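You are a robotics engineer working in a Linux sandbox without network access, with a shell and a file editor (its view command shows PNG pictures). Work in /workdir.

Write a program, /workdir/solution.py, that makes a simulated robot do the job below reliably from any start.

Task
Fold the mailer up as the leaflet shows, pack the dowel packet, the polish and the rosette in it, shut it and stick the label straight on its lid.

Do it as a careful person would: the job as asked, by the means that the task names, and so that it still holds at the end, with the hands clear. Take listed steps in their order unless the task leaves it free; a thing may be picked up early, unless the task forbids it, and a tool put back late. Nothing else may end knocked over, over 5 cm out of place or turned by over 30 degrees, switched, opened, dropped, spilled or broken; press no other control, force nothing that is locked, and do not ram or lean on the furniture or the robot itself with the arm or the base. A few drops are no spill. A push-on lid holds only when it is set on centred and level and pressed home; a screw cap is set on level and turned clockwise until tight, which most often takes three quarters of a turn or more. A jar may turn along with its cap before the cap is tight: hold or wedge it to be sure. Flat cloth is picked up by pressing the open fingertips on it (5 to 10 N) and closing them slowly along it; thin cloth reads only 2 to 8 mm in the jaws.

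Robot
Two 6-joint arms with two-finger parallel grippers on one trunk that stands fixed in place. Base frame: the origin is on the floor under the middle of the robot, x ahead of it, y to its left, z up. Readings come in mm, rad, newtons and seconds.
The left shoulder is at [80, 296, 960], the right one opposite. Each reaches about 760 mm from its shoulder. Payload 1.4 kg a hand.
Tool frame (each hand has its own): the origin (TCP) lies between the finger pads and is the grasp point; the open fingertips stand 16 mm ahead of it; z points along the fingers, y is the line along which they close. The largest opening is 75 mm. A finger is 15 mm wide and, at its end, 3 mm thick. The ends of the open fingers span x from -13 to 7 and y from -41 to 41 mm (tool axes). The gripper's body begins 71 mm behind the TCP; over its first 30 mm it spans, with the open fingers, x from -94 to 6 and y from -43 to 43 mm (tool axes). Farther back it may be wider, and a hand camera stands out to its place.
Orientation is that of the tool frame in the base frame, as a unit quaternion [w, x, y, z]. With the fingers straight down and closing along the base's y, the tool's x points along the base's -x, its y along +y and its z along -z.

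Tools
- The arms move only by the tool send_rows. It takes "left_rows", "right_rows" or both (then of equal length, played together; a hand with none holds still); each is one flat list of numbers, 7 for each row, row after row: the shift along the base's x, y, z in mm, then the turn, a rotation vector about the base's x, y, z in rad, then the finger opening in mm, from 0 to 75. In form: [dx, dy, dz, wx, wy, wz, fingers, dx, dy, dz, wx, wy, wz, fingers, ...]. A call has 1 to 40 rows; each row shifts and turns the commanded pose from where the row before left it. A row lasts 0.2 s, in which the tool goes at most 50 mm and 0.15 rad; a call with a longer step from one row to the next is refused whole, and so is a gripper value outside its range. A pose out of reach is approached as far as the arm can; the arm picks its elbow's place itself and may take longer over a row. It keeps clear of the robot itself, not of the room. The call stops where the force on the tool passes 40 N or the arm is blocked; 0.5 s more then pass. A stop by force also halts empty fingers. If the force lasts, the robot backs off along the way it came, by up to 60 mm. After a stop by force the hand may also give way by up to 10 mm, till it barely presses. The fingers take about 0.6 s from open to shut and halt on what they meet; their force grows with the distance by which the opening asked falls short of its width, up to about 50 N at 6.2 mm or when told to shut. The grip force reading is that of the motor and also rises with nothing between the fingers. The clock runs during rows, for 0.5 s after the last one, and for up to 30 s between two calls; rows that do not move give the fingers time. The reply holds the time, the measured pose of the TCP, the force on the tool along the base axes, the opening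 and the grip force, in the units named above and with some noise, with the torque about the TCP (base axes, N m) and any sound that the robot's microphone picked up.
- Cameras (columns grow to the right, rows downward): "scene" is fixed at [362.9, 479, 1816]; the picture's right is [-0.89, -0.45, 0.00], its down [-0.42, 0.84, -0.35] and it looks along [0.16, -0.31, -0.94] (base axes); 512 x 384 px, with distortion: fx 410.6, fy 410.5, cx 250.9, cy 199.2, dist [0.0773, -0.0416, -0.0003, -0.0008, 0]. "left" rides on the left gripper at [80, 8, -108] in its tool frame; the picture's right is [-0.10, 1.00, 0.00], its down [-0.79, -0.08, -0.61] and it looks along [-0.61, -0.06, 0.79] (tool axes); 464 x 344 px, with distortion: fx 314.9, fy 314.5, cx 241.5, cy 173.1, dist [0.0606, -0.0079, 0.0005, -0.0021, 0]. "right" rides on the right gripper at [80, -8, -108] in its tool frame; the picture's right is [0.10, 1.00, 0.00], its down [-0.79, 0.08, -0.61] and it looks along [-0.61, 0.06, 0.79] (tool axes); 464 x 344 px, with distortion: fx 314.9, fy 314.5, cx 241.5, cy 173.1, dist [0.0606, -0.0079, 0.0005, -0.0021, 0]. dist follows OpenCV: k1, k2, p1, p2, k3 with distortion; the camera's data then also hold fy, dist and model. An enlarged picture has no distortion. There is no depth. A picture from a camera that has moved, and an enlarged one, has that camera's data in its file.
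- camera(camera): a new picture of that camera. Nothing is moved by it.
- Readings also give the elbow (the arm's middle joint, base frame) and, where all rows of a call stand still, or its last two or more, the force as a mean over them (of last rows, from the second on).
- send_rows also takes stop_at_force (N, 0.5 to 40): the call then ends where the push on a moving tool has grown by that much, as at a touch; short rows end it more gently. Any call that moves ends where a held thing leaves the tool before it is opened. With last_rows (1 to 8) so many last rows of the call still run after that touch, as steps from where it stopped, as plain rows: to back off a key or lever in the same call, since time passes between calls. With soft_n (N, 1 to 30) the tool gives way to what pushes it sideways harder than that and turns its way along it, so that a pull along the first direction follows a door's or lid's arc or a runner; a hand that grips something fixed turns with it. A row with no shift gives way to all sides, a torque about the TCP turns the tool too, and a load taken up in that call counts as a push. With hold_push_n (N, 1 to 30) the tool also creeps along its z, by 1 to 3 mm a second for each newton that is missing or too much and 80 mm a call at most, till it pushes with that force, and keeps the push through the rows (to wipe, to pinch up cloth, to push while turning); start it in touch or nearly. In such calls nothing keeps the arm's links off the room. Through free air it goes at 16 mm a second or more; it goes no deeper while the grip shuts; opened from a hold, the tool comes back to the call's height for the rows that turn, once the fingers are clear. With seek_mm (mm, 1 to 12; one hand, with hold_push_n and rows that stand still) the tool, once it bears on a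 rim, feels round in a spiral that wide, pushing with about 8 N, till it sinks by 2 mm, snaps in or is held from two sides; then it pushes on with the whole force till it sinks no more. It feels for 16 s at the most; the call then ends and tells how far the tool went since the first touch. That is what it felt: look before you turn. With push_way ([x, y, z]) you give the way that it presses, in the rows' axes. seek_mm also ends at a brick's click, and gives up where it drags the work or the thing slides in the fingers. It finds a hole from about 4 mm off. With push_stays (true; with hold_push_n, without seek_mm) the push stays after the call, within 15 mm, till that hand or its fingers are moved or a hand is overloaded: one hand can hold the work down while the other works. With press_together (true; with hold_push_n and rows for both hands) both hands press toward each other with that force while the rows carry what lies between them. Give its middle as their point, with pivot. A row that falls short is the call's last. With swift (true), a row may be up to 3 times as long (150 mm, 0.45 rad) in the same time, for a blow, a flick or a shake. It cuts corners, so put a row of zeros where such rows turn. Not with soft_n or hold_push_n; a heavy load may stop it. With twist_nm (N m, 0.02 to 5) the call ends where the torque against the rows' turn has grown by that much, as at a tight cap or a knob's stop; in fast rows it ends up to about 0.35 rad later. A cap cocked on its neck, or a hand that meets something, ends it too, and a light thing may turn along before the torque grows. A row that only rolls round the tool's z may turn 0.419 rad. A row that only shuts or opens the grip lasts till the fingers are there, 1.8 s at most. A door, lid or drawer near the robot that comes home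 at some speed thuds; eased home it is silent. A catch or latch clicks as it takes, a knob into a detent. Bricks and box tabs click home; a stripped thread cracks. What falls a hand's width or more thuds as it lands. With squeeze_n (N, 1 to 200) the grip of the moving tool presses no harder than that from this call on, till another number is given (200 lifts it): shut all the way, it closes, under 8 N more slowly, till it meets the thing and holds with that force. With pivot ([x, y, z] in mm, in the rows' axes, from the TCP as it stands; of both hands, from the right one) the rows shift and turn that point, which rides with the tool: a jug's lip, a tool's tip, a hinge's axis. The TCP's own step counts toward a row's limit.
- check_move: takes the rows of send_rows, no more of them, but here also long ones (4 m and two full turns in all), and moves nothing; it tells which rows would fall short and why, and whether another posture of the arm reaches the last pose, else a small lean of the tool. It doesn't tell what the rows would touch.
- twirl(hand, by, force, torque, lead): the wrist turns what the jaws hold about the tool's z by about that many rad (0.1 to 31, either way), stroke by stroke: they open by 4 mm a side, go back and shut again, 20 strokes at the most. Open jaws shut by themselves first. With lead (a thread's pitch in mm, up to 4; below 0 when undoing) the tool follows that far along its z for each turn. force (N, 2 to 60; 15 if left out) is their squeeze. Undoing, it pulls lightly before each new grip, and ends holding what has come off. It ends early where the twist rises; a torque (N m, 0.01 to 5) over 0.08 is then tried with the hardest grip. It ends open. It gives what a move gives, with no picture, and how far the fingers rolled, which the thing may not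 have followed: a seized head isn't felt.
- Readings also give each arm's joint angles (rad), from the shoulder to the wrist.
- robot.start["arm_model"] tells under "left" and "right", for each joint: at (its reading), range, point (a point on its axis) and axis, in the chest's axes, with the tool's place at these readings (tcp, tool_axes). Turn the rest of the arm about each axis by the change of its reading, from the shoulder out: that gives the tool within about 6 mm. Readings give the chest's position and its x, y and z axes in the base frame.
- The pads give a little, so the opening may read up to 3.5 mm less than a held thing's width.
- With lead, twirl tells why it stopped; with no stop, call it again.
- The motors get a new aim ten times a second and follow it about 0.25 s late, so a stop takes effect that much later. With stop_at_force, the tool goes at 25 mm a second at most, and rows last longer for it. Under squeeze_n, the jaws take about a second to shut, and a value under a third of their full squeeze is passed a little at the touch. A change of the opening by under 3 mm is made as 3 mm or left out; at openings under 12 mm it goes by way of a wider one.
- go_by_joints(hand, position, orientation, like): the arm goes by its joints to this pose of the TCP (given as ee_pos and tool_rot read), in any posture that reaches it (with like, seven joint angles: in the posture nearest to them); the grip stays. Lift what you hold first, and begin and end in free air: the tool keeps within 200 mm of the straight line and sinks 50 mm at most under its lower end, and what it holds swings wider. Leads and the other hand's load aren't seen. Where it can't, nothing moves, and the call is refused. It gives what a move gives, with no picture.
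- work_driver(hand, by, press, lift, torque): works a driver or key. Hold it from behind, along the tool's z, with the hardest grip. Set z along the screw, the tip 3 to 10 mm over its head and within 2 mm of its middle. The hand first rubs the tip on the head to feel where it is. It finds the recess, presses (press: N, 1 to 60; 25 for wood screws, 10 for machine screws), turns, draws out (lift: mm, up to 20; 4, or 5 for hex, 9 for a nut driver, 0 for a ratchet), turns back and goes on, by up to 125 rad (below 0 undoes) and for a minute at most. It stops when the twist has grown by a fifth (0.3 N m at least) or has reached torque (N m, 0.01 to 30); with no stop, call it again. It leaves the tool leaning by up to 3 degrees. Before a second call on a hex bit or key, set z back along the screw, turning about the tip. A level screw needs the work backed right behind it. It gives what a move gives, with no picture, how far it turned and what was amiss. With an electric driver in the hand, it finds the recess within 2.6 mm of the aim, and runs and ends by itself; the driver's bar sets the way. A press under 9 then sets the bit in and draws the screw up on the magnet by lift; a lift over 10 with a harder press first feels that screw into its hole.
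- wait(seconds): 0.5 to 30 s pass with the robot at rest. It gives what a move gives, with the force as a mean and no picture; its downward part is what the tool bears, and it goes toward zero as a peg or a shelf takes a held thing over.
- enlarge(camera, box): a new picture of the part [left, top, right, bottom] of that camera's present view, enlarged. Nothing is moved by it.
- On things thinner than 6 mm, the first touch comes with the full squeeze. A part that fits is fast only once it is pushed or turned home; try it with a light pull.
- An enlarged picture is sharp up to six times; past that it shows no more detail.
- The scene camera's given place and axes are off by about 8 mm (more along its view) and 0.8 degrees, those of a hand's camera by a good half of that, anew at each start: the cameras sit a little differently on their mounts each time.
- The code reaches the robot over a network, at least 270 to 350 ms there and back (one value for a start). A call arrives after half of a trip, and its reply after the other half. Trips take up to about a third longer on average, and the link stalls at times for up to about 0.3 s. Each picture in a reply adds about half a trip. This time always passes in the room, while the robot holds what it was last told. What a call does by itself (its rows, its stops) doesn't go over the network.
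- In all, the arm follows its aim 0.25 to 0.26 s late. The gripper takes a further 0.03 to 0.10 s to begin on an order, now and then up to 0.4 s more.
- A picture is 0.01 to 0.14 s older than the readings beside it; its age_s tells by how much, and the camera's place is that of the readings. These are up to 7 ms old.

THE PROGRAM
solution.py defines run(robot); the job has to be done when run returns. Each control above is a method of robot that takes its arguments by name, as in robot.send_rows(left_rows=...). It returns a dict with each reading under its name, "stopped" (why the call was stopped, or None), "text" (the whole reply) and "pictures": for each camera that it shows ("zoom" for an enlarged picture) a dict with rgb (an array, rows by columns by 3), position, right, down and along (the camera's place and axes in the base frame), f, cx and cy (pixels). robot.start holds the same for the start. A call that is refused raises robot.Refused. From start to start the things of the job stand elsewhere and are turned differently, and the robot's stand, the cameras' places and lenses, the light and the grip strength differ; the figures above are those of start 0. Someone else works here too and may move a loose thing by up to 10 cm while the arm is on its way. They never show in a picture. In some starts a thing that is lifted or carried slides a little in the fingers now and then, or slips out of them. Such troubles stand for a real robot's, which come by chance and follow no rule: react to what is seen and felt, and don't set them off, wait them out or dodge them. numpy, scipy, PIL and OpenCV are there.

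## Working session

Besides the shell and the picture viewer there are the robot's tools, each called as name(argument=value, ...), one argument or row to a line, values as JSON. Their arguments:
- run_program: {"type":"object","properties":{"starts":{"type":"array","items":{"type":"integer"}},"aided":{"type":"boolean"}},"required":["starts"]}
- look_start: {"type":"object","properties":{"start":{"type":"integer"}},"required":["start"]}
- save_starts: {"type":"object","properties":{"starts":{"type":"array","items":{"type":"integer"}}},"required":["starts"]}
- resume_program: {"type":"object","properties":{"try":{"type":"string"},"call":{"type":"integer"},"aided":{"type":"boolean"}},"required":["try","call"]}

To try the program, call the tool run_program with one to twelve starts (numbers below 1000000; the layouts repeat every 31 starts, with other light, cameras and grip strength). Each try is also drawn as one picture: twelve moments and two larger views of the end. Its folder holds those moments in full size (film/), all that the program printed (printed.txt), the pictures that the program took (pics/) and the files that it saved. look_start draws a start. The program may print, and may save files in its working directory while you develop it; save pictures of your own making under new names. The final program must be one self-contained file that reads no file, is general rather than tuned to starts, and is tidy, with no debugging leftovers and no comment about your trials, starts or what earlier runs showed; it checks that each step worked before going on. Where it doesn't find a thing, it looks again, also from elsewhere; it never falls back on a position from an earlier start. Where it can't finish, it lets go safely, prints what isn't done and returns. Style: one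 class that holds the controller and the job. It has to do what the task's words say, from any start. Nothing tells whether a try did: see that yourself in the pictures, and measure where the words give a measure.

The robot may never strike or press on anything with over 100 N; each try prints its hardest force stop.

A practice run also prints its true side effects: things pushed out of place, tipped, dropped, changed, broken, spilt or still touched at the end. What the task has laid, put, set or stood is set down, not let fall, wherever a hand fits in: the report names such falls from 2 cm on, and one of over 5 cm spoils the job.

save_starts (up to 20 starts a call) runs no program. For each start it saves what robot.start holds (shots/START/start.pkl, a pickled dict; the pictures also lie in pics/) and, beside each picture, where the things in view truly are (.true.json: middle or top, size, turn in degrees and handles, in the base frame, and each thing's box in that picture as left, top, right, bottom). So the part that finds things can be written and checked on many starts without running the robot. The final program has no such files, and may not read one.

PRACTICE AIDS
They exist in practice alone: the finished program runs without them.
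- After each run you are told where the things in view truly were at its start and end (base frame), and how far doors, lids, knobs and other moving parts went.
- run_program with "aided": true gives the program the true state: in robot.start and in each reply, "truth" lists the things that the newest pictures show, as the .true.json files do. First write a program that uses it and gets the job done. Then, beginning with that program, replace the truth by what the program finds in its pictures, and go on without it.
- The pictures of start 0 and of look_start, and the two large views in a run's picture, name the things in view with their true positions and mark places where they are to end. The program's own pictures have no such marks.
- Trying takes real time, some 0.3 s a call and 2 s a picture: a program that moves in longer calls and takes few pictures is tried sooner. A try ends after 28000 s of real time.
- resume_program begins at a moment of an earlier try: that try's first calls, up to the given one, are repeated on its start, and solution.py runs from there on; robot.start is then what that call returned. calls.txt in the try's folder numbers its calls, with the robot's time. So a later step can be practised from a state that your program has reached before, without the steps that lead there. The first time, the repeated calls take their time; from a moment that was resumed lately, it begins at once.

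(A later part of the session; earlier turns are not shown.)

```bash
cd /workdir/dev; cat src/50_plan.py src/60_fold.py
```

```text
    # ---------------------------------------------------------------- planning

    def lay_out(self, angles, script, choices, areas=()):
        """All the ways of a piece of work, one for each (drawback, settings), and all holds for the other hand."""
        ways = [script(*settings) for _, *settings in choices]
        cards = [card_points({**angles, **s["folds"]}) for s in ways[0]]
        work = {key: np.array([[s[key] for s in way] for way in ways], float) for key in ("tip", "R", "opening", "force")}
        return dict(work, settings=choices, ways=ways, cards=[cKDTree(card) for card in cards],
                    cost=np.array([choice[0] for choice in choices], float), holds=areas and self.holds(areas, cards))

    @staticmethod
    def holds(areas, cards, count=6000):
        """Ways to press on one of some areas (x and y limits, height, drawback), clear of the moving card."""
        rng = np.random.default_rng(1)
        opening = rng.choice((0.0, 36.0, 62.0), count)
        angles = rng.uniform((0, -58, -180), (360, 58, 180), (count, 3))
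        angles[opening > 0, 2] = 0
        Rs = Rotation.from_euler("ZYZ", angles, degrees=True).as_matrix() @ DOWN
        area, half = np.array(areas, float)[rng.integers(len(areas), size=count)], np.abs(Rs[:, :2, 1].T * opening / 2).T
        low, high = np.sort(area[:, :4].reshape(-1, 2, 2)).transpose(2, 0, 1) + [half, -half]
        tips = np.c_[low + rng.random((count, 2)) * (high - low), area[:, 4] + [sole(R) for R in Rs]]
        holds = dict(tip=np.stack([tips, tips + 10 * Z - 35 * Rs[..., 2]], 1), R=np.stack([Rs, Rs], 1),
                     opening=np.c_[opening, opening], cost=np.abs(angles[:, 1]) / 15 + area[:, 5] + 2 * (opening == 0))
        swept = cKDTree(np.unique(np.concatenate(cards).round(), axis=0))
        local = HAND[:, :3] + np.multiply.outer(opening / 2, HAND[:, 3])[..., None] * Y
        balls = holds["tip"][:, :, None] + (local @ Rs.transpose(0, 2, 1))[:, None]
        gap = swept.query(balls, distance_upper_bound=80)[0] - CARD / 2 + TOUCH[:len(HAND)] - HAND[:, 4]
        moving = [card[np.abs(card - cards[0]).max(1) > 1] for card in cards]
        moving = cKDTree(np.concatenate(moving + [cards[0][cards[0][:, 2] > area[:, 4].max() + 6]]))
        fingers = moving.query(balls[:, :, :22], distance_upper_bound=40)[0] - HAND[:22, 4]
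        k = np.flatnonzero((gap.min((1, 2)) > 4) & (fingers.min((1, 2)) > 5) & (high >= low).all(1))[:700]
        return dict({key: value[k] for key, value in holds.items()}, cards=[swept, swept])

    def rate(self, hand, options, place):
        """The options that this hand can do at a place: their numbers, their room to spare and the arm's balls."""
        M, origin = box_frame(place)
        q, slack = self.solve(hand, origin + options["tip"] @ M.T, M @ options["R"])
        k = np.flatnonzero(slack.min(1) > 0.07)
        balls = self.balls(hand, q[k], options["opening"][k])
        spare = 80 * slack[k].min(1)
        for i, card in enumerate(options["cards"]):
            spare = np.minimum(spare, self.gaps(balls[:, i], card, place, touch=TOUCH).min(1))
        return k[spare > 3], spare[spare > 3], balls[spare > 3]

    def choose(self, work, place, hands=SIDES):
        """The best hand, way and hold for a piece of work at a place, or None."""
        holds, best, (M, origin) = work["holds"], None, box_frame(place)
        for hand in hands:
            k, spare, balls = self.rate(hand, work, place)
            if len(k) and holds:
                j, free, others = self.rate(OTHER[hand], holds, place)
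                free = np.minimum(free, origin[0] + holds["tip"][j, 0] @ M[0] - self.edge - 5)
                if not len(j):
                    continue
                first = np.argsort(holds["cost"][j] - np.minimum(free, 15))[:300]
                j, free, others = j[first], free[first], others[first]
            for i in np.argsort(work["cost"][k] - np.minimum(spare, 15))[:12]:
                plan = dict(settings=work["settings"][k[i]], hand=hand, way=work["ways"][k[i]], hold=None,
                            score=min(spare[i], 15) - work["cost"][k[i]])
                if best and plan["score"] < best["score"]:
                    break
                if holds:
                    path = balls[i]
                    apart = cdist(others[:, 0].reshape(-1, 3), path.reshape(-1, 3)) - np.tile(RADII, len(path))
                    apart = np.minimum((apart.min(1).reshape(len(j), -1) - RADII).min(1) - 10, free)
                    press = needed_press(holds["tip"][j, 0], work["tip"][k[i]], work["force"][k[i]])
                    scores = np.minimum(apart, 15) - 15 - holds["cost"][j] - np.maximum(press - 9, 0)
                    scores[(apart < 3) | (press > 24)] = -np.inf
                    h = j[scores.argmax()]
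                    plan["hold"] = [stop(tip, holds["R"][h, 0], holds["opening"][h, 0]) for tip in holds["tip"][h]]
                    plan["press"] = np.clip(1.6 * press[scores.argmax()], 10, 22)
                    plan["score"] += scores.max()
                if plan["score"] > (best["score"] if best else -np.inf):
                    best = plan
        return best

    def handles(self):
        """Grips by which the mailer can be slid: a press on its base, the raised front wall's notch, or that wall."""
        angle = self.angles["front wall"]
        if angle < 14:
            return [stop(vec(0, y, CARD + 3), None) for y in (0, -75)]
        if angle < 60:
            notch = PANELS["front wall"]["hinge"] + turn(X, -angle) @ vec(0, -46.5, 0)
            return [stop(notch + R @ vec(-7, 0, 8), R, 17) for roll, pitch in product((0, -16, 16), (-18, 0, 18))
                    for R in [turn(Y, roll) @ turn(X, pitch) @ tool_axes(-Z, X)]]
        return [stop(vec(x, -51.6, 36), turn(Y, lean) @ pusher(Y, 0, 0, flip), 24) for flip in SIDES.values()
                for x, lean in ((-30, 0), (30, 25), (-30, -25))]

    def handle_pose(self, hand, grip, Ms, origins):
        tips = origins + Ms @ grip["tip"]
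        return tips, reaching(self.chain[hand]["foot"], tips) if grip["R"] is None else Ms @ grip["R"]

    def routes(self):
        """All places to which the mailer can be slid, what that costs, and a function that gives the legs there."""
        axes = [self.place[i] + step * np.arange(np.floor((low - self.place[i]) / step), (high - self.place[i]) / step + 1)
                for i, (low, high, step) in enumerate([(self.edge - 20, 580, 15), (-130, 440, 15)])]
        axes.append(self.place[2] + 7.5 * np.arange(48))
        cells = np.stack(np.meshgrid(*axes, indexing="ij"), -1)
        shape, cells = cells.shape[:3], cells.reshape(-1, 3)
        start = np.abs(cells - self.place).sum(1).argmin()
        Ms, origins = Rotation.from_euler("z", cells[:, 2:], degrees=True).as_matrix(), cells * [1, 1, 0] + TABLE * Z

        card = card_points(self.angles)
        balance = Ms[:, 0] @ card.mean(0) + origins[:, 0] - self.edge
        clearance = np.minimum(balance - 20, 30)
        rim = np.concatenate([PANELS[name]["rim"] @ R.T + t for name, (R, t) in panel_frames(self.angles).items()])
        for point in rim[np.unique(np.round(rim / 20), axis=0, return_index=True)[1]]:
            points = Ms @ point + origins
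            clearance = np.minimum(clearance, self.clearance(points) - 3)
        valid = np.flatnonzero(clearance >= min(10, clearance[start] - 2))

        tree, edges = cKDTree(card), []
        modes = [(hand, grip) for hand, grip in product(SIDES, self.handles())
                 if grip["R"] is None or (tree.query(grip["tip"] + HAND[22:, :3] @ grip["R"].T)[0] > HAND[22:, 4] + 6).all()]
        size, number = len(cells), np.arange(len(cells)).reshape(shape)
        for m, (hand, grip) in enumerate(modes, 1):
            q, slack = self.solve(hand, *self.handle_pose(hand, grip, Ms[valid], origins[valid]))
            k = (slack > 0.08) & ((grip["R"] is not None) | (cells[valid, 2] == cells[start, 2]))
            k &= (grip["R"] is not None) | (origins[valid, 0] + Ms[valid, 0] @ grip["tip"] > self.edge + 15)
            k[k] = self.gaps(self.balls(hand, q[k], grip["opening"]), touch=TOUCH).min(1) > 5
            usable = np.zeros(size, bool)
            usable[valid[k]] = True
            here = valid[k]
            edges += [(here, here + m * size, np.full(len(here), 300.0 + m)), (here + m * size, here, np.ones(len(here)))]
            for step in product((-1, 0, 1), repeat=3):
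                there = np.roll(number, step, (0, 1, 2)).ravel()[here]
                ok = usable[there] & (np.abs(cells[there] - cells[here])[:, :2].max(1) < 16) & any(step)
                weight = np.linalg.norm(np.multiply(step, (15, 15, 20))) * (1 + (30 - clearance[there[ok]]) / 10)
                edges.append((here[ok] + m * size, there[ok] + m * size, weight))
        a, b, weight = (np.concatenate(part) for part in zip(*edges))
        cost, previous = dijkstra(csr_matrix((weight, (a, b)), ((len(modes) + 1) * size,) * 2), indices=start,
                                  return_predecessors=True)
        k = np.flatnonzero(np.isfinite(cost[:size]) & (clearance > 14) & (balance > 50))

        def first_leg(i):
            nodes = [k[i]]
            if k[i] == start:
                return None
            while nodes[0] != start:
                nodes.insert(0, previous[nodes[0]])
            nodes = np.array(nodes[1:])
            end = np.flatnonzero(nodes < size)[0]
            path = cells[nodes[:end] % size]
            path[:, 2] = np.unwrap(path[:, 2], period=360)
            return *modes[nodes[0] // size - 1], path

        return cells[k], cost[k] + 15 * (30 - clearance[k]), first_leg

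    def best_place(self, works, places, costs):
        """The number of the place that suits the first piece of work and as many of the next as can be."""
        pool = self.rng.permutation(len(places))[:2500]
        Ms = Rotation.from_euler("z", places[pool, 2:], degrees=True).as_matrix()
        origins, ease, going = places[pool] * [1, 1, 0] + TABLE * Z, -costs[pool] / 1500, np.ones(len(pool), bool)
        for work in works:
            few, best = self.rng.permutation(len(work["ways"]))[:40], np.zeros(len(pool))
            tips, Rs = work["tip"][few, 1::3], work["R"][few, 1::3]
            for hand in SIDES:
                slack = self.solve(hand, origins[going, None, None] + np.einsum("pij,wsj->pwsi", Ms[going], tips),
                                   Ms[going, None, None] @ Rs)[1].min(2)
                best[going] = np.maximum(best[going], np.clip(slack - 0.05, 0, 0.2).sum(1))
            going &= best > 0
            ease += going * (2 + np.minimum(best, 2) / 2)
        tried, best = [], (0, None)
        for i in pool[np.argsort(-ease)]:
            if len(tried) >= (40 if best[0] > 50 * len(works) else 120):
                break
            if any(np.abs(np.r_[places[i, :2] - p[:2], 3 * wrap(places[i, 2] - p[2])]).max() < 25 for p in tried):
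                continue
            tried.append(places[i])
            total = -costs[i] / 150
            for n, work in enumerate(works):
                plan = total + 75 * (len(works) - n) > best[0] and self.choose(work, places[i])
                if not plan:
                    break
                total += 60 + plan["score"]
            if total > best[0]:
                best = total, i
        self.note("best", best[0], len(works), len(tried))
        return best[1]

    # ---------------------------------------------------------------- the ways of the fingers

    @staticmethod
    def base_area(xs=(-70, 70), ys=(-36, 36)):
        return [(*xs, *ys, CARD, 0)]

    @staticmethod
    def side_areas(angles):
        """Where the side walls can be held down: flat on the table, or on their tops once they are rolled."""
        return [(s * inner, s * outer, -38, 38, z, drawback) for side, s in SIDES.items()
                for inner, outer, z, drawback, ready in [(103, 140, CARD, 2, angles[f"{side} outer wall"] < 4),
                                                         (158, 190, CARD, 3, angles[f"{side} outer wall"] < 4),
                                                         (87, 92.4, 56, 1, angles[f"{side} inner wall"] > 80)] if ready]

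    def scoop_work(self, angles, name):
        """The pad of an open finger catches the far edge of a row of flat panels and lifts them round a crease."""
        panel = PANELS[name]
        push, reach = -panel["out"], ROWS[name][1]

        def script(across, lean, flip):
            R = pusher(push, 5, lean, flip)
            hinge = (panel["hinge"] + across * panel["axis"] + flip * 35 * R[:, 1]) * [1, 1, 0] + sole(R, 70) * Z
            way = [stop(hinge - (reach + 5) * push + height * Z, R, 70) for height in (40, 0)]
            for angle in np.linspace(0, 40, 6):
                tipped = turn(panel["axis"], angle)
                force = tipped @ (5 * push + (angle > 0) * panel["moment"] / reach * Z)
                way.append(stop(hinge - reach * tipped @ push, R, 70, {name: angle}, force))
            return way

        choices = [(abs(lean) / 8, *rest, lean, flip) for *rest, lean, flip in
                   product((-27, 27), (-24, -12, 0, 12, 24), (1, -1))]
        return self.lay_out(angles, script, choices, self.base_area())

    def notch_work(self, angles):
        """The fingers spread in the front wall's notch and lift the wall."""
        hinge = PANELS["front wall"]["hinge"]

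        def script(share, lean, flip):
            R = pusher(X, 0, lean, flip)
            way = [stop(vec(0, -105, height), R) for height in (40, 0)]
            for angle in np.linspace(0, 45, 6):
                tipped = turn(X, -angle)
                grip = hinge + tipped @ (-46 * Y)
                held = turn(X, -share * angle)
                way.append(stop(grip + held @ vec(0, -6.4, -1.5), held @ R, 18, {"front wall": angle},
                                tipped @ Z * min(angle / 8, 1) * PANELS["front wall"]["moment"] / 46))
            return way

        choices = [(10 * (0.6 - share) + abs(lean) / 3, share, lean, flip)
                   for share, lean, flip in product((0.6, 0.4, 0.2), (-2, -8, -15), (1, -1))]
        return self.lay_out(angles, script, choices, self.base_area(ys=(-30, 15)))

    @staticmethod
    def swing_way(angles, name, top, across, tilts, lean, flip):
        """The shut fingers go under the end of a raised row of panels and push it round its first crease."""
        panel, rest, (last, length) = PANELS[name], angles[name], ROWS[name]
        way = []
        for angle in rest + (top - rest) * np.linspace(0, 1, int((top - rest) / 14) + 3) ** 1.2:
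            reach = min(length - 13, np.interp(angle, (75, 120), (187, 80)))
            point = (panel["hinge"] + across * panel["axis"] + reach * panel["out"]) * [1, 1, 0]
            chain = [n for n in PANELS[last]["chain"][:-1] if (point - PANELS[n]["hinge"]) @ panel["out"] > 0]
            R = pusher(-panel["out"], np.interp(angle, (45, 130), tilts), lean, flip)
            push = spring(name, rest, angle) / (reach + 3)
            folds = {**bowed(angles, chain[:-1], point, push), name: angle}
            tip, normal = touching({**angles, **folds}, chain[0], point, R, 0)
            tip[2] = max(tip[2], 1.5 + sole(R))
            way.append(stop(tip, R, 0, folds, push * normal))
        first = way[0]
        outside = first["tip"] + np.interp(rest, (15, 60), (26, 14)) * panel["out"] + 14 * max(-cos(rest), 0) * Z
        return [stop(outside + 45 * Z + 8 * panel["out"], first["R"]), stop(outside, first["R"])] + way

    def swing_work(self, angles, name, top):
        areas = self.side_areas(angles) + ([] if top > 130 else self.base_area())
        offsets = (-75, -30, 30, 75) if name == "front wall" else (-52, 0, 52)
        choices = [(abs(lean) / 10 + abs(tilts[0] - 45) / 5, across, tilts, lean, flip) for across, tilts, lean, flip in
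                   product(offsets, ((45, 45), (45, 20), (35, 0)), (-35, -15, 0, 15, 35), (1, -1))]
        return self.lay_out(angles, lambda *settings: self.swing_way(angles, name, top, *settings), choices, areas)

    def upright_work(self, angles, name):
        """A creased wall that has been pushed back is pushed upright: the back wall by way of a wing of its lid."""
        if name == "front wall":
            return self.swing_work(angles, name, 93)

        def script(side, tilt, lean, flip):
            R, way = pusher(-Y, tilt, -SIDES[side] * lean, flip), []
            for angle in np.linspace(angles[name] - 3, 92, 6):
                tip, normal = touching({**angles, name: angle}, f"{side} wing", vec(SIDES[side] * 106, 165, 0), R, 0)
                way.append(stop(tip, R, 0, {name: angle}, 0.4 * normal))
            return [stop(way[0]["tip"] + 10 * Y - back * R[:, 2], R) for back in (45, 0)] + way

        choices = [(abs(lean - 50) / 10, side, tilt, lean, flip)
                   for side, tilt, lean, flip in product(SIDES, (-10, 5, 20, 35), (20, 35, 50, 65), (1, -1))]
        return self.lay_out(angles, script, choices, self.base_area() + self.side_areas(angles))

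    def ear_work(self, angles, name, top):
        """The shut fingers sweep an ear round toward its wall, which gives way a little."""
        panel, rest, wall = PANELS[name], angles[name], PANELS[name]["parent"]
        point, inward = vec(panel["hinge"][0], 1.05 * panel["hinge"][1], 0) + 31 * panel["out"], -PANELS[wall]["out"]
        steps = [{name: angle, wall: angles[wall] + np.interp(angle - rest, (0, 15), (0, 1))
                  * np.interp(angle, (20, 90, 150), (6, 0, -10))} for angle in np.linspace(rest, top, 10)]

        def script(slope, veer, roll):
            way = []
            for folds in steps:
                R = tool_axes(-panel["out"] * cos(slope) - Z * sin(slope), inward) @ turn(Z, roll)
                R = turn(cross(panel["out"], inward), np.interp(folds[name], (30, 130), veer)) @ R
                tip, normal = touching({**angles, **folds}, name, point, R, 0)
                way.append(stop(tip, R, 0, folds, normal * spring(name, rest, folds[name]) / 31))
            first = way[0]
            outside = first["tip"] + 10 * (panel["out"] * sin(rest) - inward * cos(rest))
            return [stop(outside - back * first["R"][:, 2], first["R"]) for back in (55, 0)] + way

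        choices = [(abs(slope - 50) / 15 + abs(veer[0]) / 10 + (roll % 180 > 0), slope, veer, roll) for slope, veer, roll in
                   product((30, 42, 55, 70), ((0, 0), (0, 30), (-20, -20), (-20, 10), (15, 35)), range(0, 360, 45))]
        return self.lay_out(angles, script, choices, self.base_area() + self.side_areas(angles))

    def tuck_work(self, angles, top):
        """The jaws grip the tuck by a corner and turn it about its crease."""
        def script(side, slant, flip):
            R = tool_axes(vec(-side * sin(slant), -cos(slant), 0), flip * Z)
            tip, way = vec(side * 48, 222, CARD / 2), []
            for angle in np.linspace(angles["tuck"], top, 7):
                frames = panel_frames({**angles, "tuck": angle})
                way.append(stop(frames["tuck"][0] @ tip + frames["tuck"][1], frames["tuck"][0] @ R, 0, {"tuck": angle}))
            first = way[0]
            return [stop(first["tip"] - back * first["R"][:, 2], first["R"], 36) for back in (60, 0)] + way

        choices = [(abs(slant - 60) / 15, side, slant, flip)
                   for side, slant, flip in product((1, -1), (30, 45, 60, 70, 80), (1, -1))]
        return self.lay_out(angles, script, choices, self.base_area() + self.side_areas(angles))

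    def roll_work(self, angles, side):
        """The fingers raise a side wall, push its inner part over and down, and pinch the double wall together."""
        s, (outer, top, inner) = SIDES[side], (f"{side} {part}" for part in ("outer wall", "wall top", "inner wall"))
        push = -s * X

        def script(across, tilt, lean, flip):
            way = self.swing_way(angles, outer, 88, across, (tilt, -20), lean / 2, flip)
            point, rolled = vec(s * 189, way[-1]["tip"][1], 0), angles[top] + angles[inner]
            for angle in np.linspace(min(rolled, 100), 125, 6):
                folds = {outer: 90, top: min(angle, 90), inner: max(angle - 90, 0)}
                R = pusher(push, 12, lean, flip)
                pad, normal = touching({**angles, **folds}, inner, point, R, flip)
                opening = np.interp(angle, (0, 90, 125), (40, 56, 44))
                way.append(stop(pad - flip * opening / 2 * R[:, 1], R, opening, folds,
                                normal * spring(top, rolled / 2, max(angle, rolled + 5)) / 38))
            for angle, opening, x, z in ((60, 30, 81, 22), (90, 14, 89, 20)):
                way.append(stop(vec(s * x, point[1], z), pusher(push, 0, lean, flip), opening, {**folds, inner: angle}))
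            return way + [{**way[-1], "tip": way[-1]["tip"] - 55 * way[-1]["R"][:, 2], "opening": 24}]

        choices = [(lean / 15 + (45 - tilt) / 5 + abs(y) / 12, s * y, tilt, -s * lean, flip) for y, tilt, lean, flip in
                   product((-12, 0, 12), (45, 35), (15, 25, 35, 45), (1, -1))]
        return self.lay_out(angles, script, choices, self.base_area((-10 * s, -70 * s)))
```

```bash
cd /workdir/dev; cat src/70_do.py src/80_job.py src/45_inspect.py
```

```text
    # ---------------------------------------------------------------- working on the card

    def at(self, tip, R=None, opening=None, force=None, **_):
        """A stop for a move, from its values in the box's frame."""
        M, origin = box_frame(self.place)
        pushes = force is not None and force.any()
        return origin + M @ tip, None if R is None else M @ R, opening, M @ force if pushes else None

    def tip(self, hand):
        M, origin = box_frame(self.place)
        return (self.pose(hand)[0] - origin) @ M

    def touch_down(self, hand, tip):
        """Lower the fingers till they bear on what lies at about this place; tells how much higher they are."""
        self.move(hand, self.at(tip + 8 * Z), step=12, exact=3)
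        self.move(hand, self.at(tip + 3 * Z), exact=1.2)
        self.move(hand, self.at(tip, force=-3 * Z), self.at(tip, force=-5 * Z))
        self.st(hand, "touch")
        return (self.tip(hand)[2] - tip[2]) * Z

    def hold_down(self, hand, hold, force):
        tip = hold[0]["tip"]
        self.go(hand, *self.at(**hold[1])[:3])
        self.refine(hand)
        self.move(hand, self.at(tip + 5 * Z), step=12, exact=2.5)
        self.move(hand, self.at(tip), *(self.at(tip, force=-share * force * Z) for share in (0.3, 0.6, 1)), step=6)

    def lift_off(self, hand, hold):
        self.move(hand, self.at(hold[0]["tip"] + 4 * Z), self.at(**hold[1]), step=12)

    def follow(self, hand, way, most=3.0):
        """Go along a way stop by stop, adding up to so much to the planned push to stay on it."""
        extra = 0 * Z
        for s in way + way[-1:]:
            if self.move(hand, self.at(**{**s, "force": s["force"] + extra}), step=12)["stopped"]:
                break
            self.st(hand, f"{[round(a) for a in s['folds'].values()]} plan {s['force'].round(1)} extra {extra.round(1)}")
            self.watch()
            J = box_frame(self.place)[0].T @ self.true_pose(hand, self.aim[hand])[2][:3]
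            extra = extra + 0.7 * np.linalg.solve(J / STIFFNESS @ J.T + 0.3 * np.eye(3), s["tip"] - self.tip(hand))
            extra *= min(1, most / np.linalg.norm(extra))

    def swing(self, hand, way):
        self.move(hand, self.at(**way[1]), step=12, exact=1.5)
        self.follow(hand, way[2:])
        self.peek()
        self.retrace(hand, way)

    def retrace(self, hand, way):
        """Go back along a way, so that the card springs back gently."""
        self.move(hand, *(self.at(**{**s, "force": None}) for s in way[-2::-1]), step=25)

    def roll(self, hand, way):
        self.move(hand, self.at(**way[1]), step=12, exact=1.5)
        self.follow(hand, way[2:-1])
        self.move(hand, (None, None, 0), rest=4, squeeze_n=25)
        self.st(hand, "pinched")
        self.peek()
        self.move(hand, (None, None, way[-1]["opening"]), rest=2)
        self.move(hand, self.at(**way[-1]))

    def scoop(self, hand, way):
        lift = self.touch_down(hand, way[1]["tip"])
        way = [{**s, "tip": s["tip"] + lift} for s in way]
        self.move(hand, self.at(way[2]["tip"], force=1.3 * way[2]["force"] - 3 * Z), step=3, rest=2)
        self.st(hand, "loaded")
        self.move(hand, *(self.at(**s) for s in way[2:]), step=5, rest=2)
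        self.st(hand, "up")
        self.peek()
        self.move(hand, self.at(way[-1]["tip"]), self.at(way[-1]["tip"] - 25 * unit(way[2]["force"])), step=8)

    def lift_by_notch(self, hand, way):
        tip = way[1]["tip"] + self.touch_down(hand, way[1]["tip"])
        self.look(hand, (170, 110, 310, 215))
        self.move(hand, self.at(tip, None, way[2]["opening"], vec(0, 1.5, -4)), step=3, rest=2)
        self.st(hand, "spread")
        self.look(hand, (170, 110, 310, 215))
        lift = (self.tip(hand)[2] - way[1]["tip"][2]) * Z
        way = [{**s, "tip": s["tip"] + lift} for s in way]
        self.follow(hand, way[3:])
        self.look(hand, (170, 110, 310, 215))
        self.peek()
        self.move(hand, *(self.at(**{**s, "force": None}) for s in way[-2:4:-1]))
        self.move(hand, (None, None, 0), rest=1)
        self.move(hand, self.at(self.tip(hand) + vec(0, -25, 25)))

    def carry_out(self, plan, action):
        """One hand holds the card down while the other works."""
        hand, hold = plan["hand"], plan["hold"]
        self.note("plan", hand, plan["settings"], plan["score"], hold[0]["tip"], hold[0]["R"][:, 2], hold[0]["R"][:, 1], hold[0]["opening"], plan["press"])
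        self.park(*SIDES)
        self.hold_down(OTHER[hand], hold, plan["press"])
        self.st(OTHER[hand], "hold")
        self.go(hand, *self.at(**plan["way"][0])[:3])
        self.refine(hand)
        action(hand, plan["way"])
        self.park(hand)
        self.lift_off(OTHER[hand], hold)

    def slide(self, hand, grip, path):
        """Take the mailer by a handle and slide it through a row of places."""
        def pose(place):
            return self.handle_pose(hand, grip, *box_frame(place))

        self.park(OTHER[hand])
        tip, R = pose(self.place)
        pressed, spread = grip["R"] is None, 0 < grip["opening"] < 20
        free, held = (0, grip["opening"]) if spread else (grip["opening"], 0)
        self.go(hand, tip - 45 * R[:, 2], R, free)
        self.refine(hand)
        path = uniform_filter1d(np.r_[[self.place], path[1:], path[-1:]], 3, axis=0, mode="nearest")
        self.move(hand, pose(self.place), step=12, exact=None if pressed else 1.2)
        self.move(hand, (*pose(self.place), held, -6 * Z if pressed else None), rest=1)
        self.st(hand, "taken")
        for first in range(1, len(path), 4):
            if spread and self.width(hand) > held - 0.6 or not spread and not pressed and self.width(hand) < 0.8:
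                break
            stops = []
            for place in path[first:first + 4]:
                ahead = unit(pose(place)[0] - pose(self.place)[0] + 1e-6)
                stops.append((*pose(place), held, 3 * ahead - 6 * Z if pressed else None))
                self.place = place
            self.move(hand, *stops, step=10)
            self.st(hand, "slid")
        tip, R = self.pose(hand)
        self.place = self.place + (tip - pose(self.place)[0]) * [1, 1, 0]
        self.move(hand, (tip, None, free), rest=1)
        self.move(hand, (tip - 45 * R[:, 2],))

    # ---------------------------------------------------------------- the job

    def next_fold(self, angles, best):
        """The fold that comes next: its name, its work, its action, and what should or may come of it."""
        def end_height(name):
            face, reach = ROWS[name]
            R, t = panel_frames(angles)[face]
            return (R @ ((PANELS[name]["hinge"] + reach * PANELS[name]["out"]) * [1, 1, 0]) + t)[2]

        def swing(name, top):
            return f"raise the {name}", lambda: self.swing_work(angles, name, top), self.swing, [{name: sprung(top)}]

        if end_height("front wall") < 5.5:
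            return "lift the front wall", lambda: self.notch_work(angles), self.lift_by_notch, [{"front wall": 15}]
        if best["front wall"] < 33:
            return swing("front wall", 88)
        if end_height("back wall") < 8:
            return "lift the lid", lambda: self.scoop_work(angles, "back wall"), self.scoop, [{"back wall": 0, "lid": 7}]
        if best["back wall"] < 82:
            return swing("back wall", 158)
        if best["front wall"] < 81:
            return swing("front wall", 166)
        for ear in (f"{side} {end} ear" for side in SIDES for end in ("back", "front")):
            if angles[ear] < 72:
                return (f"turn in the {ear}", lambda: self.ear_work(angles, ear, 158), self.swing,
                        [{ear: 92, PANELS[ear]["parent"]: 68}])
        for wall in ("back wall", "front wall"):
            if angles[wall] < 79:
                return f"set the {wall} upright", lambda: self.upright_work(angles, wall), self.swing, [{wall: 85}]
        for side in SIDES:
            outer, top, inner = (f"{side} {part}" for part in ("outer wall", "wall top", "inner wall"))
            if end_height(outer) < 7 and angles[outer] < 45:
                return f"lift the {outer}", lambda: self.scoop_work(angles, outer), self.scoop, [{outer: 12}]
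            if angles[outer] < 85 or angles[top] + angles[inner] < 170:
                return (f"roll the {outer}", lambda: self.roll_work(angles, side), self.roll,
                        [dict(zip((outer, top, inner), folds)) for folds in ((90, 90, 90), (45, 45, 45), (45, 20, 10))])
        return None

    def relocate(self, works):
        """Slide the mailer to where the first of these pieces of work can be done, and as many more as can be."""
        target = None
        for _ in range(7):
            places, costs, first_leg = self.routes()
            if target is None:
                i = self.best_place(works, places, costs)
                if i is None:
                    raise Failure("there is no place at which the hands reach the mailer")
                target = places[i]
            offsets = np.c_[places[:, :2] - target[:2], 3 * wrap(places[:, 2] - target[2])]
            leg = first_leg(np.linalg.norm(offsets, axis=1).argmin())
            self.note("target", target, leg and (leg[0], len(leg[2]), leg[2][-1]))
            if leg is None:
                target = None
                continue
            self.slide(*leg)
            self.check()
            if np.linalg.norm(np.r_[self.place[:2] - target[:2], 3 * wrap(self.place[2] - target[2])]) < 30:
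                plan, target = self.choose(works[0], self.place), None
                if plan:
                    return plan
        raise Failure("the mailer could not be slid to where the hands reach it")

    def fold_once(self):
        """Make the next fold and see what came of it; tells its name, or None if all are made."""
        self.best = {name: max(self.best[name], angle) for name, angle in self.angles.items()}
        fold = self.next_fold(self.angles, self.best)
        if fold is None:
            return None
        name, lay_out, action, outcomes = fold
        works = [lay_out()]
        plan = self.choose(works[0], self.place)
        self.note("fold", name, plan and plan["score"])
        if plan is None or plan["score"] < -12:
            angles, best = self.angles, self.best
            while len(works) < 4:
                angles = {**angles, **fold[3][0]}
                best = {name: max(best[name], angle) for name, angle in angles.items()}
                if not (fold := self.next_fold(angles, best)):
                    break
                works.append(fold[1]())
            plan = self.relocate(works)
            self.mark("relocated")
        self.carry_out(plan, action)
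        self.mark("done")
        self.check(*outcomes)
        self.mark(name)
        return name

    # ---------------------------------------------------------------- inspecting the folds

    def likeness(self, pics, fit):
        """How well a fit explains the pictures' edges and their card-coloured parts."""
        total, frames = (fit["hit"] - 0.5).sum(), panel_frames(fit["angles"])
        for pic, (eye, R) in zip(pics, fit["cameras"]):
            if "card" not in pic:
                uv = np.argwhere(pic["hidden"][::7, ::7] == 0)[:, ::-1] * 7.0
                _, red, yellow = self.tints(pic)
                card = np.clip(np.minimum(red / 0.08, yellow / 0.12), 0, 1)
                pic["card"] = rays(uv, pic) @ pic["R"], sample(card, uv) - 0.5
            total += 0.6 * pic["card"][1][cast(eye, pic["card"][0] @ R.T, frames)[0] >= 0].sum()
        return total

    def match(self, pics, starts, names):
        """The fit that explains the pictures best; where a panel fits badly, its crease is tried at other angles."""
        def attempt(start, reaches, shift):
            caught = {f"{side} {end} ear" for side in SIDES for end in ("front", "back")
                      if start["angles"][f"{side} outer wall"] > 75}
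            hinges = {name: 5 for name in NAMES[1:] if name in names or abs(start["angles"][name]) > 3}
            fit = self.fit_edges(pics, reaches, shift, {n: s for n, s in hinges.items() if n not in caught}, start)
            return {**fit, "score": self.likeness(pics, fit)}

        best = max((attempt(start, (16, 10, 6, 3, 2), (6, 2)) for start in starts), key=lambda fit: fit["score"])
        for name in NAMES[1:] * 2:
            own, carried = best["hit"][best["panel"] == NAMES.index(name)], best["hit"][RIDES[name][best["panel"]]]
            if all(hits.sum() >= 0.6 * len(hits) - 1 for hits in (own, carried)) and (len(own) > 5 or name not in names):
                continue
            lever = ((RIM[RIDES[name][OWNER]] - PANELS[name]["hinge"]) @ PANELS[name]["out"]).max()
            angles = np.arange(-12 * name.endswith("ear"), 116, np.clip(1100 / lever, 7, 16))
            fits = [attempt({**best, "angles": {**best["angles"], name: a}}, (9, 3), (1, 0.3)) for a in angles]
            fit = attempt(max(fits, key=lambda fit: fit["score"]), (9, 5, 3, 2), (3, 1))
            if fit["score"] > best["score"] + 3:
                best = fit
        return attempt(best, (3, 2), (3, 1))

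    def viewpoints(self, names):
        """Hands and postures from which these flaps show their angles well, the best first."""
        M, origin = box_frame(self.place)
        frames, groups = panel_frames(self.angles), {True: [], False: []}
        for name, (R, t) in frames.items():
            rim = PANELS[name]["rim"][::3] @ R.T + t
            groups[bool(set(PANELS[name]["chain"]) & set(names))].append(np.c_[rim, np.tile(R[:, 2], (len(rim), 1))])
        anchor = np.concatenate(groups[False])
        flaps, found = np.concatenate(groups[True] or [anchor]), []
        liking = (0, 1, 1, 0.3) if names else (0, 0.5, 0.9, 1)
        for hand in SIDES:
            q, eyes, Rs = self.views(hand, origin + M @ flaps[:, :3].mean(0), 40, (250, 430), 2000)
            eyes, Rs = (eyes - origin) @ M, M.T @ Rs
            sights = flaps[:, :3] - eyes[:, None]
            facing = np.abs(dot(unit(sights), flaps[:, 3:]))
            worth = self.in_view(hand, flaps[:, :3], eyes, Rs) * np.interp(facing, (0.2, 0.4, 0.75, 1), liking)
            worth *= np.interp(np.linalg.norm(sights, axis=-1), (250, 500), (1, 0.4))
            worth *= (0.3 + np.minimum(self.in_view(hand, anchor[:, :3], eyes, Rs).mean(1), 0.7))[:, None]
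            for i in np.argsort(-worth.mean(1))[:25]:
                clear = cast(eyes[i], sights[i], frames)[1] > 0.96
                found.append(((worth[i] * clear).mean() - 0.03 * np.abs(q[i] - self.aim[hand]).max(), hand, q[i]))
        return [view[1:] for view in sorted(found, key=lambda view: -view[0])]

    def inspect(self, *outcomes):
        """Find the mailer's place and folds, from above and if need be with a hand's camera; outcomes are guesses."""
        names, tried = list({name for outcome in outcomes for name in outcome}), []
        starts = [dict(place=self.place, angles={**self.angles, **outcome}) for outcome in (*outcomes, {})]
        self.park(*SIDES)
        pics = [self.zoom(box_frame(self.place)[1] + 30 * Z, 560)]
        fit = max((self.fit_edges(pics, (16, 10, 6, 3, 2), (8, 3), start=start) for start in starts),
                  key=lambda fit: fit["hit"].sum())
        if fit["hit"].mean() < 0.4:
            found = self.find_blank(self.zoom(box_frame(self.place)[1], 900), np.arange(-48, 49, 4) + self.place[2])
            if found is not None:
                starts += [{**start, "place": found} for start in starts]
                pics = [self.zoom(box_frame(found)[1] + 30 * Z, 560)]
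        while True:
            fit = self.match(pics, starts, names)
            doubtful = [name for name in names if fit["spread"].get(name, 0) > 2 or fit["angles"][name] < 25 and not tried
                        or fit["hit"][RIDES[name][fit["panel"]]].sum() < 0.5 * RIDES[name][fit["panel"]].sum()]
            self.note("match", len(pics), fit["hit"].mean() * 100, fit["score"], doubtful)
            if fit["hit"].mean() > 0.5:
                self.place, self.angles = fit["place"], fit["angles"]
                if not doubtful or len(tried) == 2:
                    return
            if len(tried) == 4 or not self.look_over(doubtful, tried):
                if fit["hit"].mean() > 0.5:
                    return
                raise Failure("the mailer cannot be made out")
            pics.append(self.look(tried[-1][0]))
            starts = [fit] + [{**start, "place": self.place} for start in starts[:len(outcomes) + 1]]

    def look_over(self, names, tried):
        """Take a hand's camera to a view of these flaps that is not among those tried."""
        for hand, q in self.viewpoints(names):
            if not any(hand == other and np.abs(q - done).max() < 0.4 for other, done in tried):
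                try:
                    self.park(OTHER[hand])
                    self.travel(hand, q, 75)
                except Failure:
                    continue
                tried.append((hand, q))
                return True
        return False

    def refine(self, hand):
        """Till a hand is parked, correct its calibration by how its own camera sees the mailer."""
        pic = self.look(hand)
        fit = self.fit_edges([pic], (14, 9, 6, 4, 3, 2))
        (eye, R), (M, origin), tip = fit["cameras"][0], box_frame(self.place), self.pose(hand)[0]
        error = origin + M @ (eye + R @ ((tip - pic["at"]) @ pic["R"])) - tip
        self.note("refine", hand, error @ M, fit["hit"].sum(), len(fit["hit"]))
        if fit["hit"].sum() > max(20, 0.55 * len(fit["hit"])) and np.linalg.norm(error) < 9:
            self.fix[hand][6:9] += error
            self.corrected[hand] += error
```

```bash
cd /workdir/dev; cat wrap.py exp.py dry.py off.py l.sh; cat ../solution.py; cat /tmp/d1.py
```

```text
import pickle,json,sys,os,time,traceback,glob,subprocess
from job import *
def fmt(x):
    if isinstance(x,(np.ndarray,float,np.floating)): return np.round(x,1).tolist()
    return x
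LOC={'mailer':(0,0),'mailer back wall':(0,78.2),'mailer front wall':(0,-77.8),'mailer lid':(0,154.4)}
for s_,n_ in((1,'right'),(-1,'left')):
    for k_,v_ in{'back ear':(112,76.7),'front ear':(112.2,-76.6),'inner wall':(178.8,0),'outer wall':(120,0),'wall top':(149.8,0),'lid wing':(101,155.4)}.items():LOC[f'mailer {n_} {k_}']=(s_*v_[0],v_[1])
def truepose(T):
    T=[t for t in T if t['name'] in LOC and t['centre'][2]<743]
    a=np.array([complex(*LOC[t['name']]) for t in T]);b=np.array([complex(*t['centre'][:2]) for t in T])
    z=((b-b.mean())*np.conj(a-a.mean())).sum();z/=abs(z);o=b.mean()-z*a.mean();return vec(o.real,o.imag,np.degrees(np.angle(z)))
STD={'time','chest position','chest axes'}|{h+'_'+k for h in SIDES for k in('ee_pos','tool_rot','wrist_force','moment','gripper_width','grip_force','joint angles','elbow')}
def short(n): return ''.join(w[0] for w in n.split())
def pname(t): return t['name'][7:].replace('lid wing','wing').replace('lid tuck','tuck').replace('tuck flap','tuck')
def upgrade(s):
    for k,v in dict(away=['right','left'],corrected={h:0*Z for h in SIDES},best=dict(s.angles)).items(): s.__dict__.setdefault(k,v)
class Dev(MailerJob):
    def __init__(s,robot,resume=None):
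        f=open('log.txt','w')
        if resume:
            s.__dict__.update(pickle.load(open(glob.glob(f'/workdir/runs/{resume[0]}*/st_{resume[1]}.pkl')[0],'rb')));s.robot=robot
            if s.feeder is None: s.feeder=np.zeros((0,3))
            s.map_room();upgrade(s)
            if 'friction' not in s.__dict__: s.friction={h:FRICTION.copy() for h in SIDES};s.doubt={h:np.diag(DOUBT**2) for h in SIDES}
        else:
            s.n=0;s.truth={};s.fresh=[];super().__init__(robot);s.upd(robot.start)
        s.f=f;s.keep=True
    def upd(s,r):
        if r.get('truth'): s.fresh=[t['name'] for t in r['truth']]
        for t in r.get('truth') or []: s.truth[t['name']]=t
    def say(s,*a): print(f'[{s.n}]',*map(fmt,a),file=s.f,flush=True)
    note=say
    def mark(s,name=''):
        pickle.dump({k:v for k,v in s.__dict__.items() if k not in('robot','f','room')},open(f'st_{s.n}.pkl','wb'));s.say('MARK',name,'t',s.now['time'])
    def call(s,name,**k):
        before={h:s.joints(h) for h in SIDES};r=super().call(name,**k);s.n+=1;s.upd(r)
        if name=='send_rows' and getattr(s,'verbose',0):
            for h in SIDES:
                if h+'_rows' in k:
                    D=lambda a:' '.join(f'{v:5.2f}' for v in np.degrees(a));q=s.joints(h);M,o=box_frame(s.place)
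                    s.say(h[0],len(k[h+'_rows'])//7,'dq',D(q-before[h]),'| lag',D(s.command[h]-q),'| e',D(s.aim[h]-s.links(h)),'| w',D(s.friction[h]),(s.pose(h)[0]-s.goal(h)[0])@M)
        if r.get('stopped'): s.say('STOPPED',r['stopped'])
        for l in r['text'].split('\n'):
            if name=='send_rows' and l.split(':')[0] not in STD and 'joints allow' not in l and 'mean force' not in l and 'stops so far' not in l and 'stopped in' not in l: s.say('TEXT',l[:300])
        return r
    def play(s,plans,**k):
        s.lastplan=[a for a,_ in list(plans.values())[0]]
        return super().play(plans,**k)
    def look(s,hand=None,box=None):
        pic=super().look(hand,box)
        if s.keep:
            name=f"p{s.n:04d}{(hand or 's')[0]}"
            cv2.imwrite(name+'.png',pic['rgb'][:,:,::-1])
            d={k:v for k,v in pic.items() if k not in('rgb','warmth','light','hidden')}
            d.update(hidden=cv2.imencode('.png',pic['hidden'])[1],truth={n:s.truth[n] for n in s.fresh},place=s.place,angles=dict(s.angles),poses={h:(*s.pose(h),s.width(h),s.links(h)) for h in SIDES})
            pickle.dump(d,open(name+'.pic','wb'))
        return pic
    def tang(s):
        return ' '.join(short(pname(t))+'='+str(int(t['now'])) for t in s.truth.values() if t.get('now') and t['name'] in s.fresh)
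    def take_truth(s):
        for t in s.truth.values():
            if 'now' in t and pname(t) in s.angles and t['name'] in s.fresh: s.angles[pname(t)]=float(t['now'])
    def st(s,h,tag=''):
        p,R=s.pose(h);g,G=s.goal(h);M,o=box_frame(s.place)
        s.say(tag,h[0],'tipM',(p-o)@M,'err',(p-g)@M,'rerr',np.degrees(np.linalg.norm(log(R@G.T))),'F',s.force(h)@M,'g',s.width(h))
    def tq(s,h,tag=''):
        q=s.joints(h);p,R,pts,ax=s.forward(h,q);J=np.vstack([cross(ax,p-pts).T/1000,ax.T]);t=-J.T@np.r_[s.force(h),s.now[h+'_moment']];lag=s.command[h]-q
        s.say(tag,h[0],'lag',np.degrees(lag),'tq',np.round(t,2).tolist(),'K',(t/lag).round().tolist(),'F',s.force(h))
    def W(s,p,R=None,g=None,F=None):
        M,o=box_frame(s.place)
        return (None if p is None else o+M@vec(*p),None if R is None else M@R,g,None if F is None else M@vec(*F))
    def snap(s,name='',p=(0,0,20),w=420):
        pic=s.zoom(s.W(p)[0],w);t=s.truth.get('mailer inside');s.say(name,s.tang(),'| in',t and (t.get('top'),t['yaw']));return pic
    def watch(s):
        if getattr(s,'watching',0): s.peek('')
    def peek(s,tag='peek'):
        if getattr(s,'peeking',1): s.snap(tag,w=520,p=(0,30,30))
    def check(s,*outcomes):
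        t=time.process_time();s.inspect(*outcomes);s.say('seen',s.place,' '.join(f'{short(n)}={a:.0f}' for n,a in s.angles.items() if abs(a)>.5),'| true',s.tang(),s.tplace(),round(time.process_time()-t,1))
    def tplace(s):
        t=s.truth.get('mailer inside');m=s.truth.get('mailer');return t and (t.get('top') or t.get('centre'),t['yaw']),m and (m['centre'],m['yaw'])
def loadpic(f):
    d=pickle.load(open(f[:-4]+'.pic','rb'));d['rgb']=cv2.imread(f[:-4]+'.png')[:,:,::-1].copy();d['hidden']=cv2.imdecode(d['hidden'],0)
    rgb=cv2.GaussianBlur(d['rgb'].astype(np.float32),(0,0),.7);d['warmth']=1.25*rgb[...,0]-rgb[...,2];d['light']=100*np.log(rgb.mean(2)+20)
    return d
def loadstate(run,n):
    s=Dev.__new__(Dev);s.__dict__.update(pickle.load(open(glob.glob(f'/workdir/runs/{run}*/st_{n}.pkl')[0],'rb')));s.f=sys.stdout;upgrade(s);s.map_room();return s

from wrap import *
def load(b,h):
    J=b.true_pose(h,b.joints(h))[2][:3];t=STIFFNESS*(b.command[h]-b.joints(h)-b.way[h]*FRICTION);w=1/(STIFFNESS*FRICTION)
    return np.linalg.lstsq(J.T*w[:,None],t*w,rcond=None)[0]@box_frame(b.place)[0]
def slide_to(b,target):
    target=vec(*target)
    for _ in range(4):
        places,costs,first_leg=b.routes()
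        off=np.c_[places[:,:2]-target[:2],3*wrap(places[:,2]-target[2])]
        leg=first_leg(np.linalg.norm(off,axis=1).argmin());b.note('leg',leg and (leg[0],leg[1]['tip'].round(),len(leg[2]),leg[2][-1].round()))
        if leg is None: break
        b.slide(*leg);b.check()
        if np.linalg.norm(np.r_[b.place[:2]-target[:2],3*wrap(b.place[2]-target[2])])<20: break
    b.mark('slid')
def nudge(b,name,top,reach=42,across=None):
    panel=PANELS[name];angles=b.angles;rest=angles[name]
    def script(across,tilt,lean,flip):
        way=[];point=(panel['hinge']+across*panel['axis']+reach*panel['out'])*[1,1,0]
        R=pusher(-panel['out'],tilt,lean,flip)
        for a in np.linspace(rest-5,top,5):
            tip,normal=touching({**angles,name:a},name,point,R,0);way.append(stop(tip,R,0,{name:a},.5*normal))
        out=way[0]['tip']+10*panel['out']
        return [stop(out-45*R[:,2],R),stop(out,R)]+way
    ch=[(abs(lean)/10,across,tilt,lean,flip) for across,tilt,lean,flip in product((-70,-40,0,40,70),(15,30,45),(-50,-35,-15,0,15,35,50),(1,-1))]
    return b.lay_out(angles,script,ch,b.base_area()+b.side_areas(angles))
def nudge(b,name,top):
    angles=b.angles;rest=angles[name]
    def script(side,tilt,lean,flip):
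        s=SIDES[side];way=[];point=vec(s*108,165,0)
        R=pusher(-Y,tilt,-s*lean,flip)
        for a in np.linspace(rest-3,top,6):
            tip,normal=touching({**angles,name:a},side+' wing',point,R,0);way.append(stop(tip,R,0,{name:a},.2*normal))
        out=way[0]['tip']+10*Y
        return [stop(out-45*R[:,2],R),stop(out,R)]+way
    ch=[(abs(lean-50)/10,side,tilt,lean,flip) for side,tilt,lean,flip in product(SIDES,(-10,5,15,30),(30,45,60,75),(1,-1))]
    return b.lay_out(angles,script,ch,b.base_area()+b.side_areas(angles))
def do(b,work,action,aim={},name=''):
    plan=b.choose(work,b.place);b.carry_out(plan,action);b.angles={**b.angles,**aim};b.check([dict(aim)]);b.mark(name)
"""kinematic dry run"""
from off import *
class Dry(MailerJob):
    def __init__(s,b,quiet=True):
        s.__dict__.update(b.__dict__);s.__dict__.pop('note',0);s.quiet=quiet;s.rows=0;s.legs=0;s.w={h:0. for h in SIDES};s.lines=[]
    def note(s,*a):
        if not s.quiet: print('   ',*map(fmt,a),flush=True)
    say=note
    def mark(s,*a):pass
    def st(s,*a):pass
    def watch(s):pass
    def peek(s,*a):pass
    def joints(s,h): return s.aim[h] if h in s.aim else super().joints(h)
    def links(s,h): return s.joints(h)
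    def width(s,h): return 13.4 if 16<s.grip[h]<19 else max(s.grip[h],2.)
    def play(s,plans,**k):
        for h,p in plans.items(): s.grip[h]=p[-1][1];s.command[h]=p[-1][0]
        s.rows+=max(map(len,plans.values()))+5
        return dict(stopped=None,text='')
    def learn_friction(s,*a):pass
    def look(s,*a):pass
    def zoom(s,*a):pass
    def refine(s,*a):pass
    def check(s,*a):
        s.park(*SIDES);s.angles={**s.angles,**(a[0] if a else {})}
    def slide(s,*a): s.legs+=1;super().slide(*a)
    def carry_out(s,plan,action):
        s.lines.append(f"{plan['hand'][0]} {plan['score']:.0f}");super().carry_out(plan,action)
def whole(b,steps=99):
    t=time.time()
    try:
        for _ in range(steps):
            legs=b.legs;name=b.fold_once()
            if not name: break
            print(f'  {short(name)}:{b.lines[-1]}'+(f' @{b.legs-legs}{b.place.round().astype(int).tolist()}' if b.legs>legs else ''),end='',flush=True)
    except Failure as e: print(' FAIL',e,traceback.format_exc() if not b.quiet else [f.name for f in traceback.extract_tb(e.__traceback__)][1:],end='')
    print(f'  | {b.rows*.2:.0f}s cpu {time.time()-t:.0f}')
if __name__=='__main__':
    for a in sys.argv[1:]:
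        print(a,end=' ')
        if ':' in a: r,n=a.split(':');whole(Dry(loadstate(r,int(n)),quiet=False))
        else: whole(Dry(world(int(a))))
from wrap import *
class Fake:
    class Refused(Exception): pass
    def __init__(s,i): s.start=pickle.load(open(f'/workdir/shots/{i}/start.pkl','rb'))
    def camera(s,camera): return dict(pictures={camera:dict(s.start['pictures'][camera])})
    def enlarge(s,camera,box):
        p=dict(s.start['pictures'][camera]);p['rgb']=p['rgb'];return dict(pictures={'zoom':p})
def fake(i):
    b=MailerJob(Fake(i));T=json.load(open(glob.glob(f'/workdir/shots/{i}/pics/*scene*.true.json')[0]))
    return b,{t['name']:t for t in (T if isinstance(T,list) else T['things'])}
def sheet(ims,n,name='a'):
    ims=list(ims)
    while len(ims)%n: ims.append(ims[0]*0)
    cv2.imwrite(f'/workdir/pics/{name}.png',np.vstack([np.hstack(ims[i:i+n]) for i in range(0,len(ims),n)]))
LAY=pickle.load(open('/workdir/dev/layouts.pkl','rb'))
def world(i):
    b,T=fake(i);L=LAY[i];b.place=L['place'].copy();b.edge=L['edge'];b.end=L['end'];c=L['clutter'];b.clutter=c[(c[:,0]>b.edge+360)|((c[:,1]>380)&(c[:,2]<770)&(c[:,0]>b.edge+120))]
    b.note=lambda *a:print('   ',*map(fmt,a))
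    if 'label' in T: b.note_label((vec(*T['label']['centre']),T['label']['yaw']-90))
    else: b.note_label((vec(T['label feeder']['centre'][0]-43,T['label feeder']['centre'][1],815),180))
    b.things={n:dict(middle=vec(*T[n]['centre']),yaw=T[n]['yaw'],points=block(T[n]['centre'],THINGS[n],T[n]['yaw'])) for n in THINGS if n in T}
    b.map_room();return b
def diag(b,w,place,room=None,top=3):
    M,o=box_frame(place)
    for hand in SIDES:
        q,sl=b.solve(hand,o+w['tip']@M.T,M@w['R']);balls=b.balls(hand,q,w['opening'])
        G=np.stack([b.gaps(balls[:,i],c,place,touch=TOUCH) for i,c in enumerate(w['cards'])],1)
        sp=np.minimum(G.min((1,2)),80*sl.min(1)-2.6)
        for i in np.argsort(-sp)[:top]:
            s_,k=np.unravel_index(G[i].argmin(),G[i].shape);lo,hi=b.chain[hand]['range'].T;j=sl[i].argmin()
            print(hand,i,w.get('settings',[0]*999)[i],'gap',G[i].min().round(1),'stop',s_,'ball',k,HAND[k].tolist() if k<len(HAND) else ARM[k-len(HAND)],'at',((balls[i,s_,k]-o)@M).round(),'slack',sl[i].min().round(2),'stop',j,'joint',np.minimum(q[i,j]-lo,hi-q[i,j]).argmin())
        if w['holds']: print('  holds for',OTHER[hand],len(b.rate(OTHER[hand],w['holds'],place)[0]),'of',len(w['holds']['tip']))
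#!/bin/sh
d=$(ls -d /workdir/runs/${1:-*}* | tail -1); echo $d; cut -c1-${2:-260} $d/log.txt
import sys; sys.path.insert(0,'/workdir/dev')
from exp import *
def run(robot):
    b=Dev(robot);b.edge=900
    b.park(*SIDES)
    for h in SIDES: b.fix[h]=b.fix[h]*0
    rng=np.random.default_rng(3);data=[]
    def rand(h,c):
        while True:
            R=leaning(rng,65,50);q,sl=b.solve(h,c+rng.uniform(-1,1,(50,3))*[90,110,60],R)
            k=np.flatnonzero(sl>.15)
            k=[i for i in k if b.gaps(b.balls(h,q[i],30.)).min()>20]
            if k: return q[k[0]]
    def rows(h,qs):
        p0,R0=b.forward(h,b.command[h])[:2];out=[]
        for q in qs:
            p1,R1=b.forward(h,q)[:2];out+=[*(p1-p0),*log(R1@R0.T),30];p0,R0=p1,R1
        return [float(v) for v in out]
    while len(data)<260:
        A=['left','right'][len(data)%2];B=OTHER[A];c=vec(rng.uniform(300,500),rng.uniform(-50,250),830)
        qa,qb=rand(A,c),rand(B,c)
        u=np.linspace(0,1,120)[:,None];path=b.command[B]+(qb-b.command[B])*u
        Ba=b.balls(A,qa,30.);Bb=b.balls(B,path,np.full(120,30.))
        g=((cdist(Bb.reshape(-1,3),Ba)-RADII).min(1).reshape(120,-1)-RADII).min(1)
        if g.min()>25 or g[0]<120: continue
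        i0=np.argmax(g<110);i1=np.argmax(g<0) if g.min()<0 else 119
        pa=[b.command[A]+(qa-b.command[A])*t for t in np.linspace(0,1,11)[1:]]
        pb=[path[0]]*10+[path[0]+(path[i0]-path[0])*t for t in np.linspace(0,1,7)[1:]]+[path[i0]+(path[i1]-path[i0])*t for t in np.linspace(0,1,25)[1:]]
        pa+=[qa]*30
        try: t=robot.check_move(**{A+'_rows':rows(A,pa),B+'_rows':rows(B,pb)})['text']
        except robot.Refused as e: t='REFUSED '+str(e)
        data.append((A,np.array(pa),np.array(pb),t));b.say(len(data),A,t[:400].replace('\n',' | '))
    pickle.dump(data,open('guard.pkl','wb'));b.mark()
import sys; sys.path.insert(0,'/workdir/dev')
from dry import *
b=Dry(loadstate('051',504),quiet=True)
b.angles.update({'back wall':78})
fr=b.free_route
def f(*a):
    t=time.time();r=fr(*a)
    if len(r)>2: print('      route',len(r),round(time.time()-t,2),round(sum(np.abs(x-y).max() for x,y in zip(r,r[1:])),2),round(np.abs(r[0]-r[-1]).max(),2))
    return r
b.free_route=f
whole(b,12)
```

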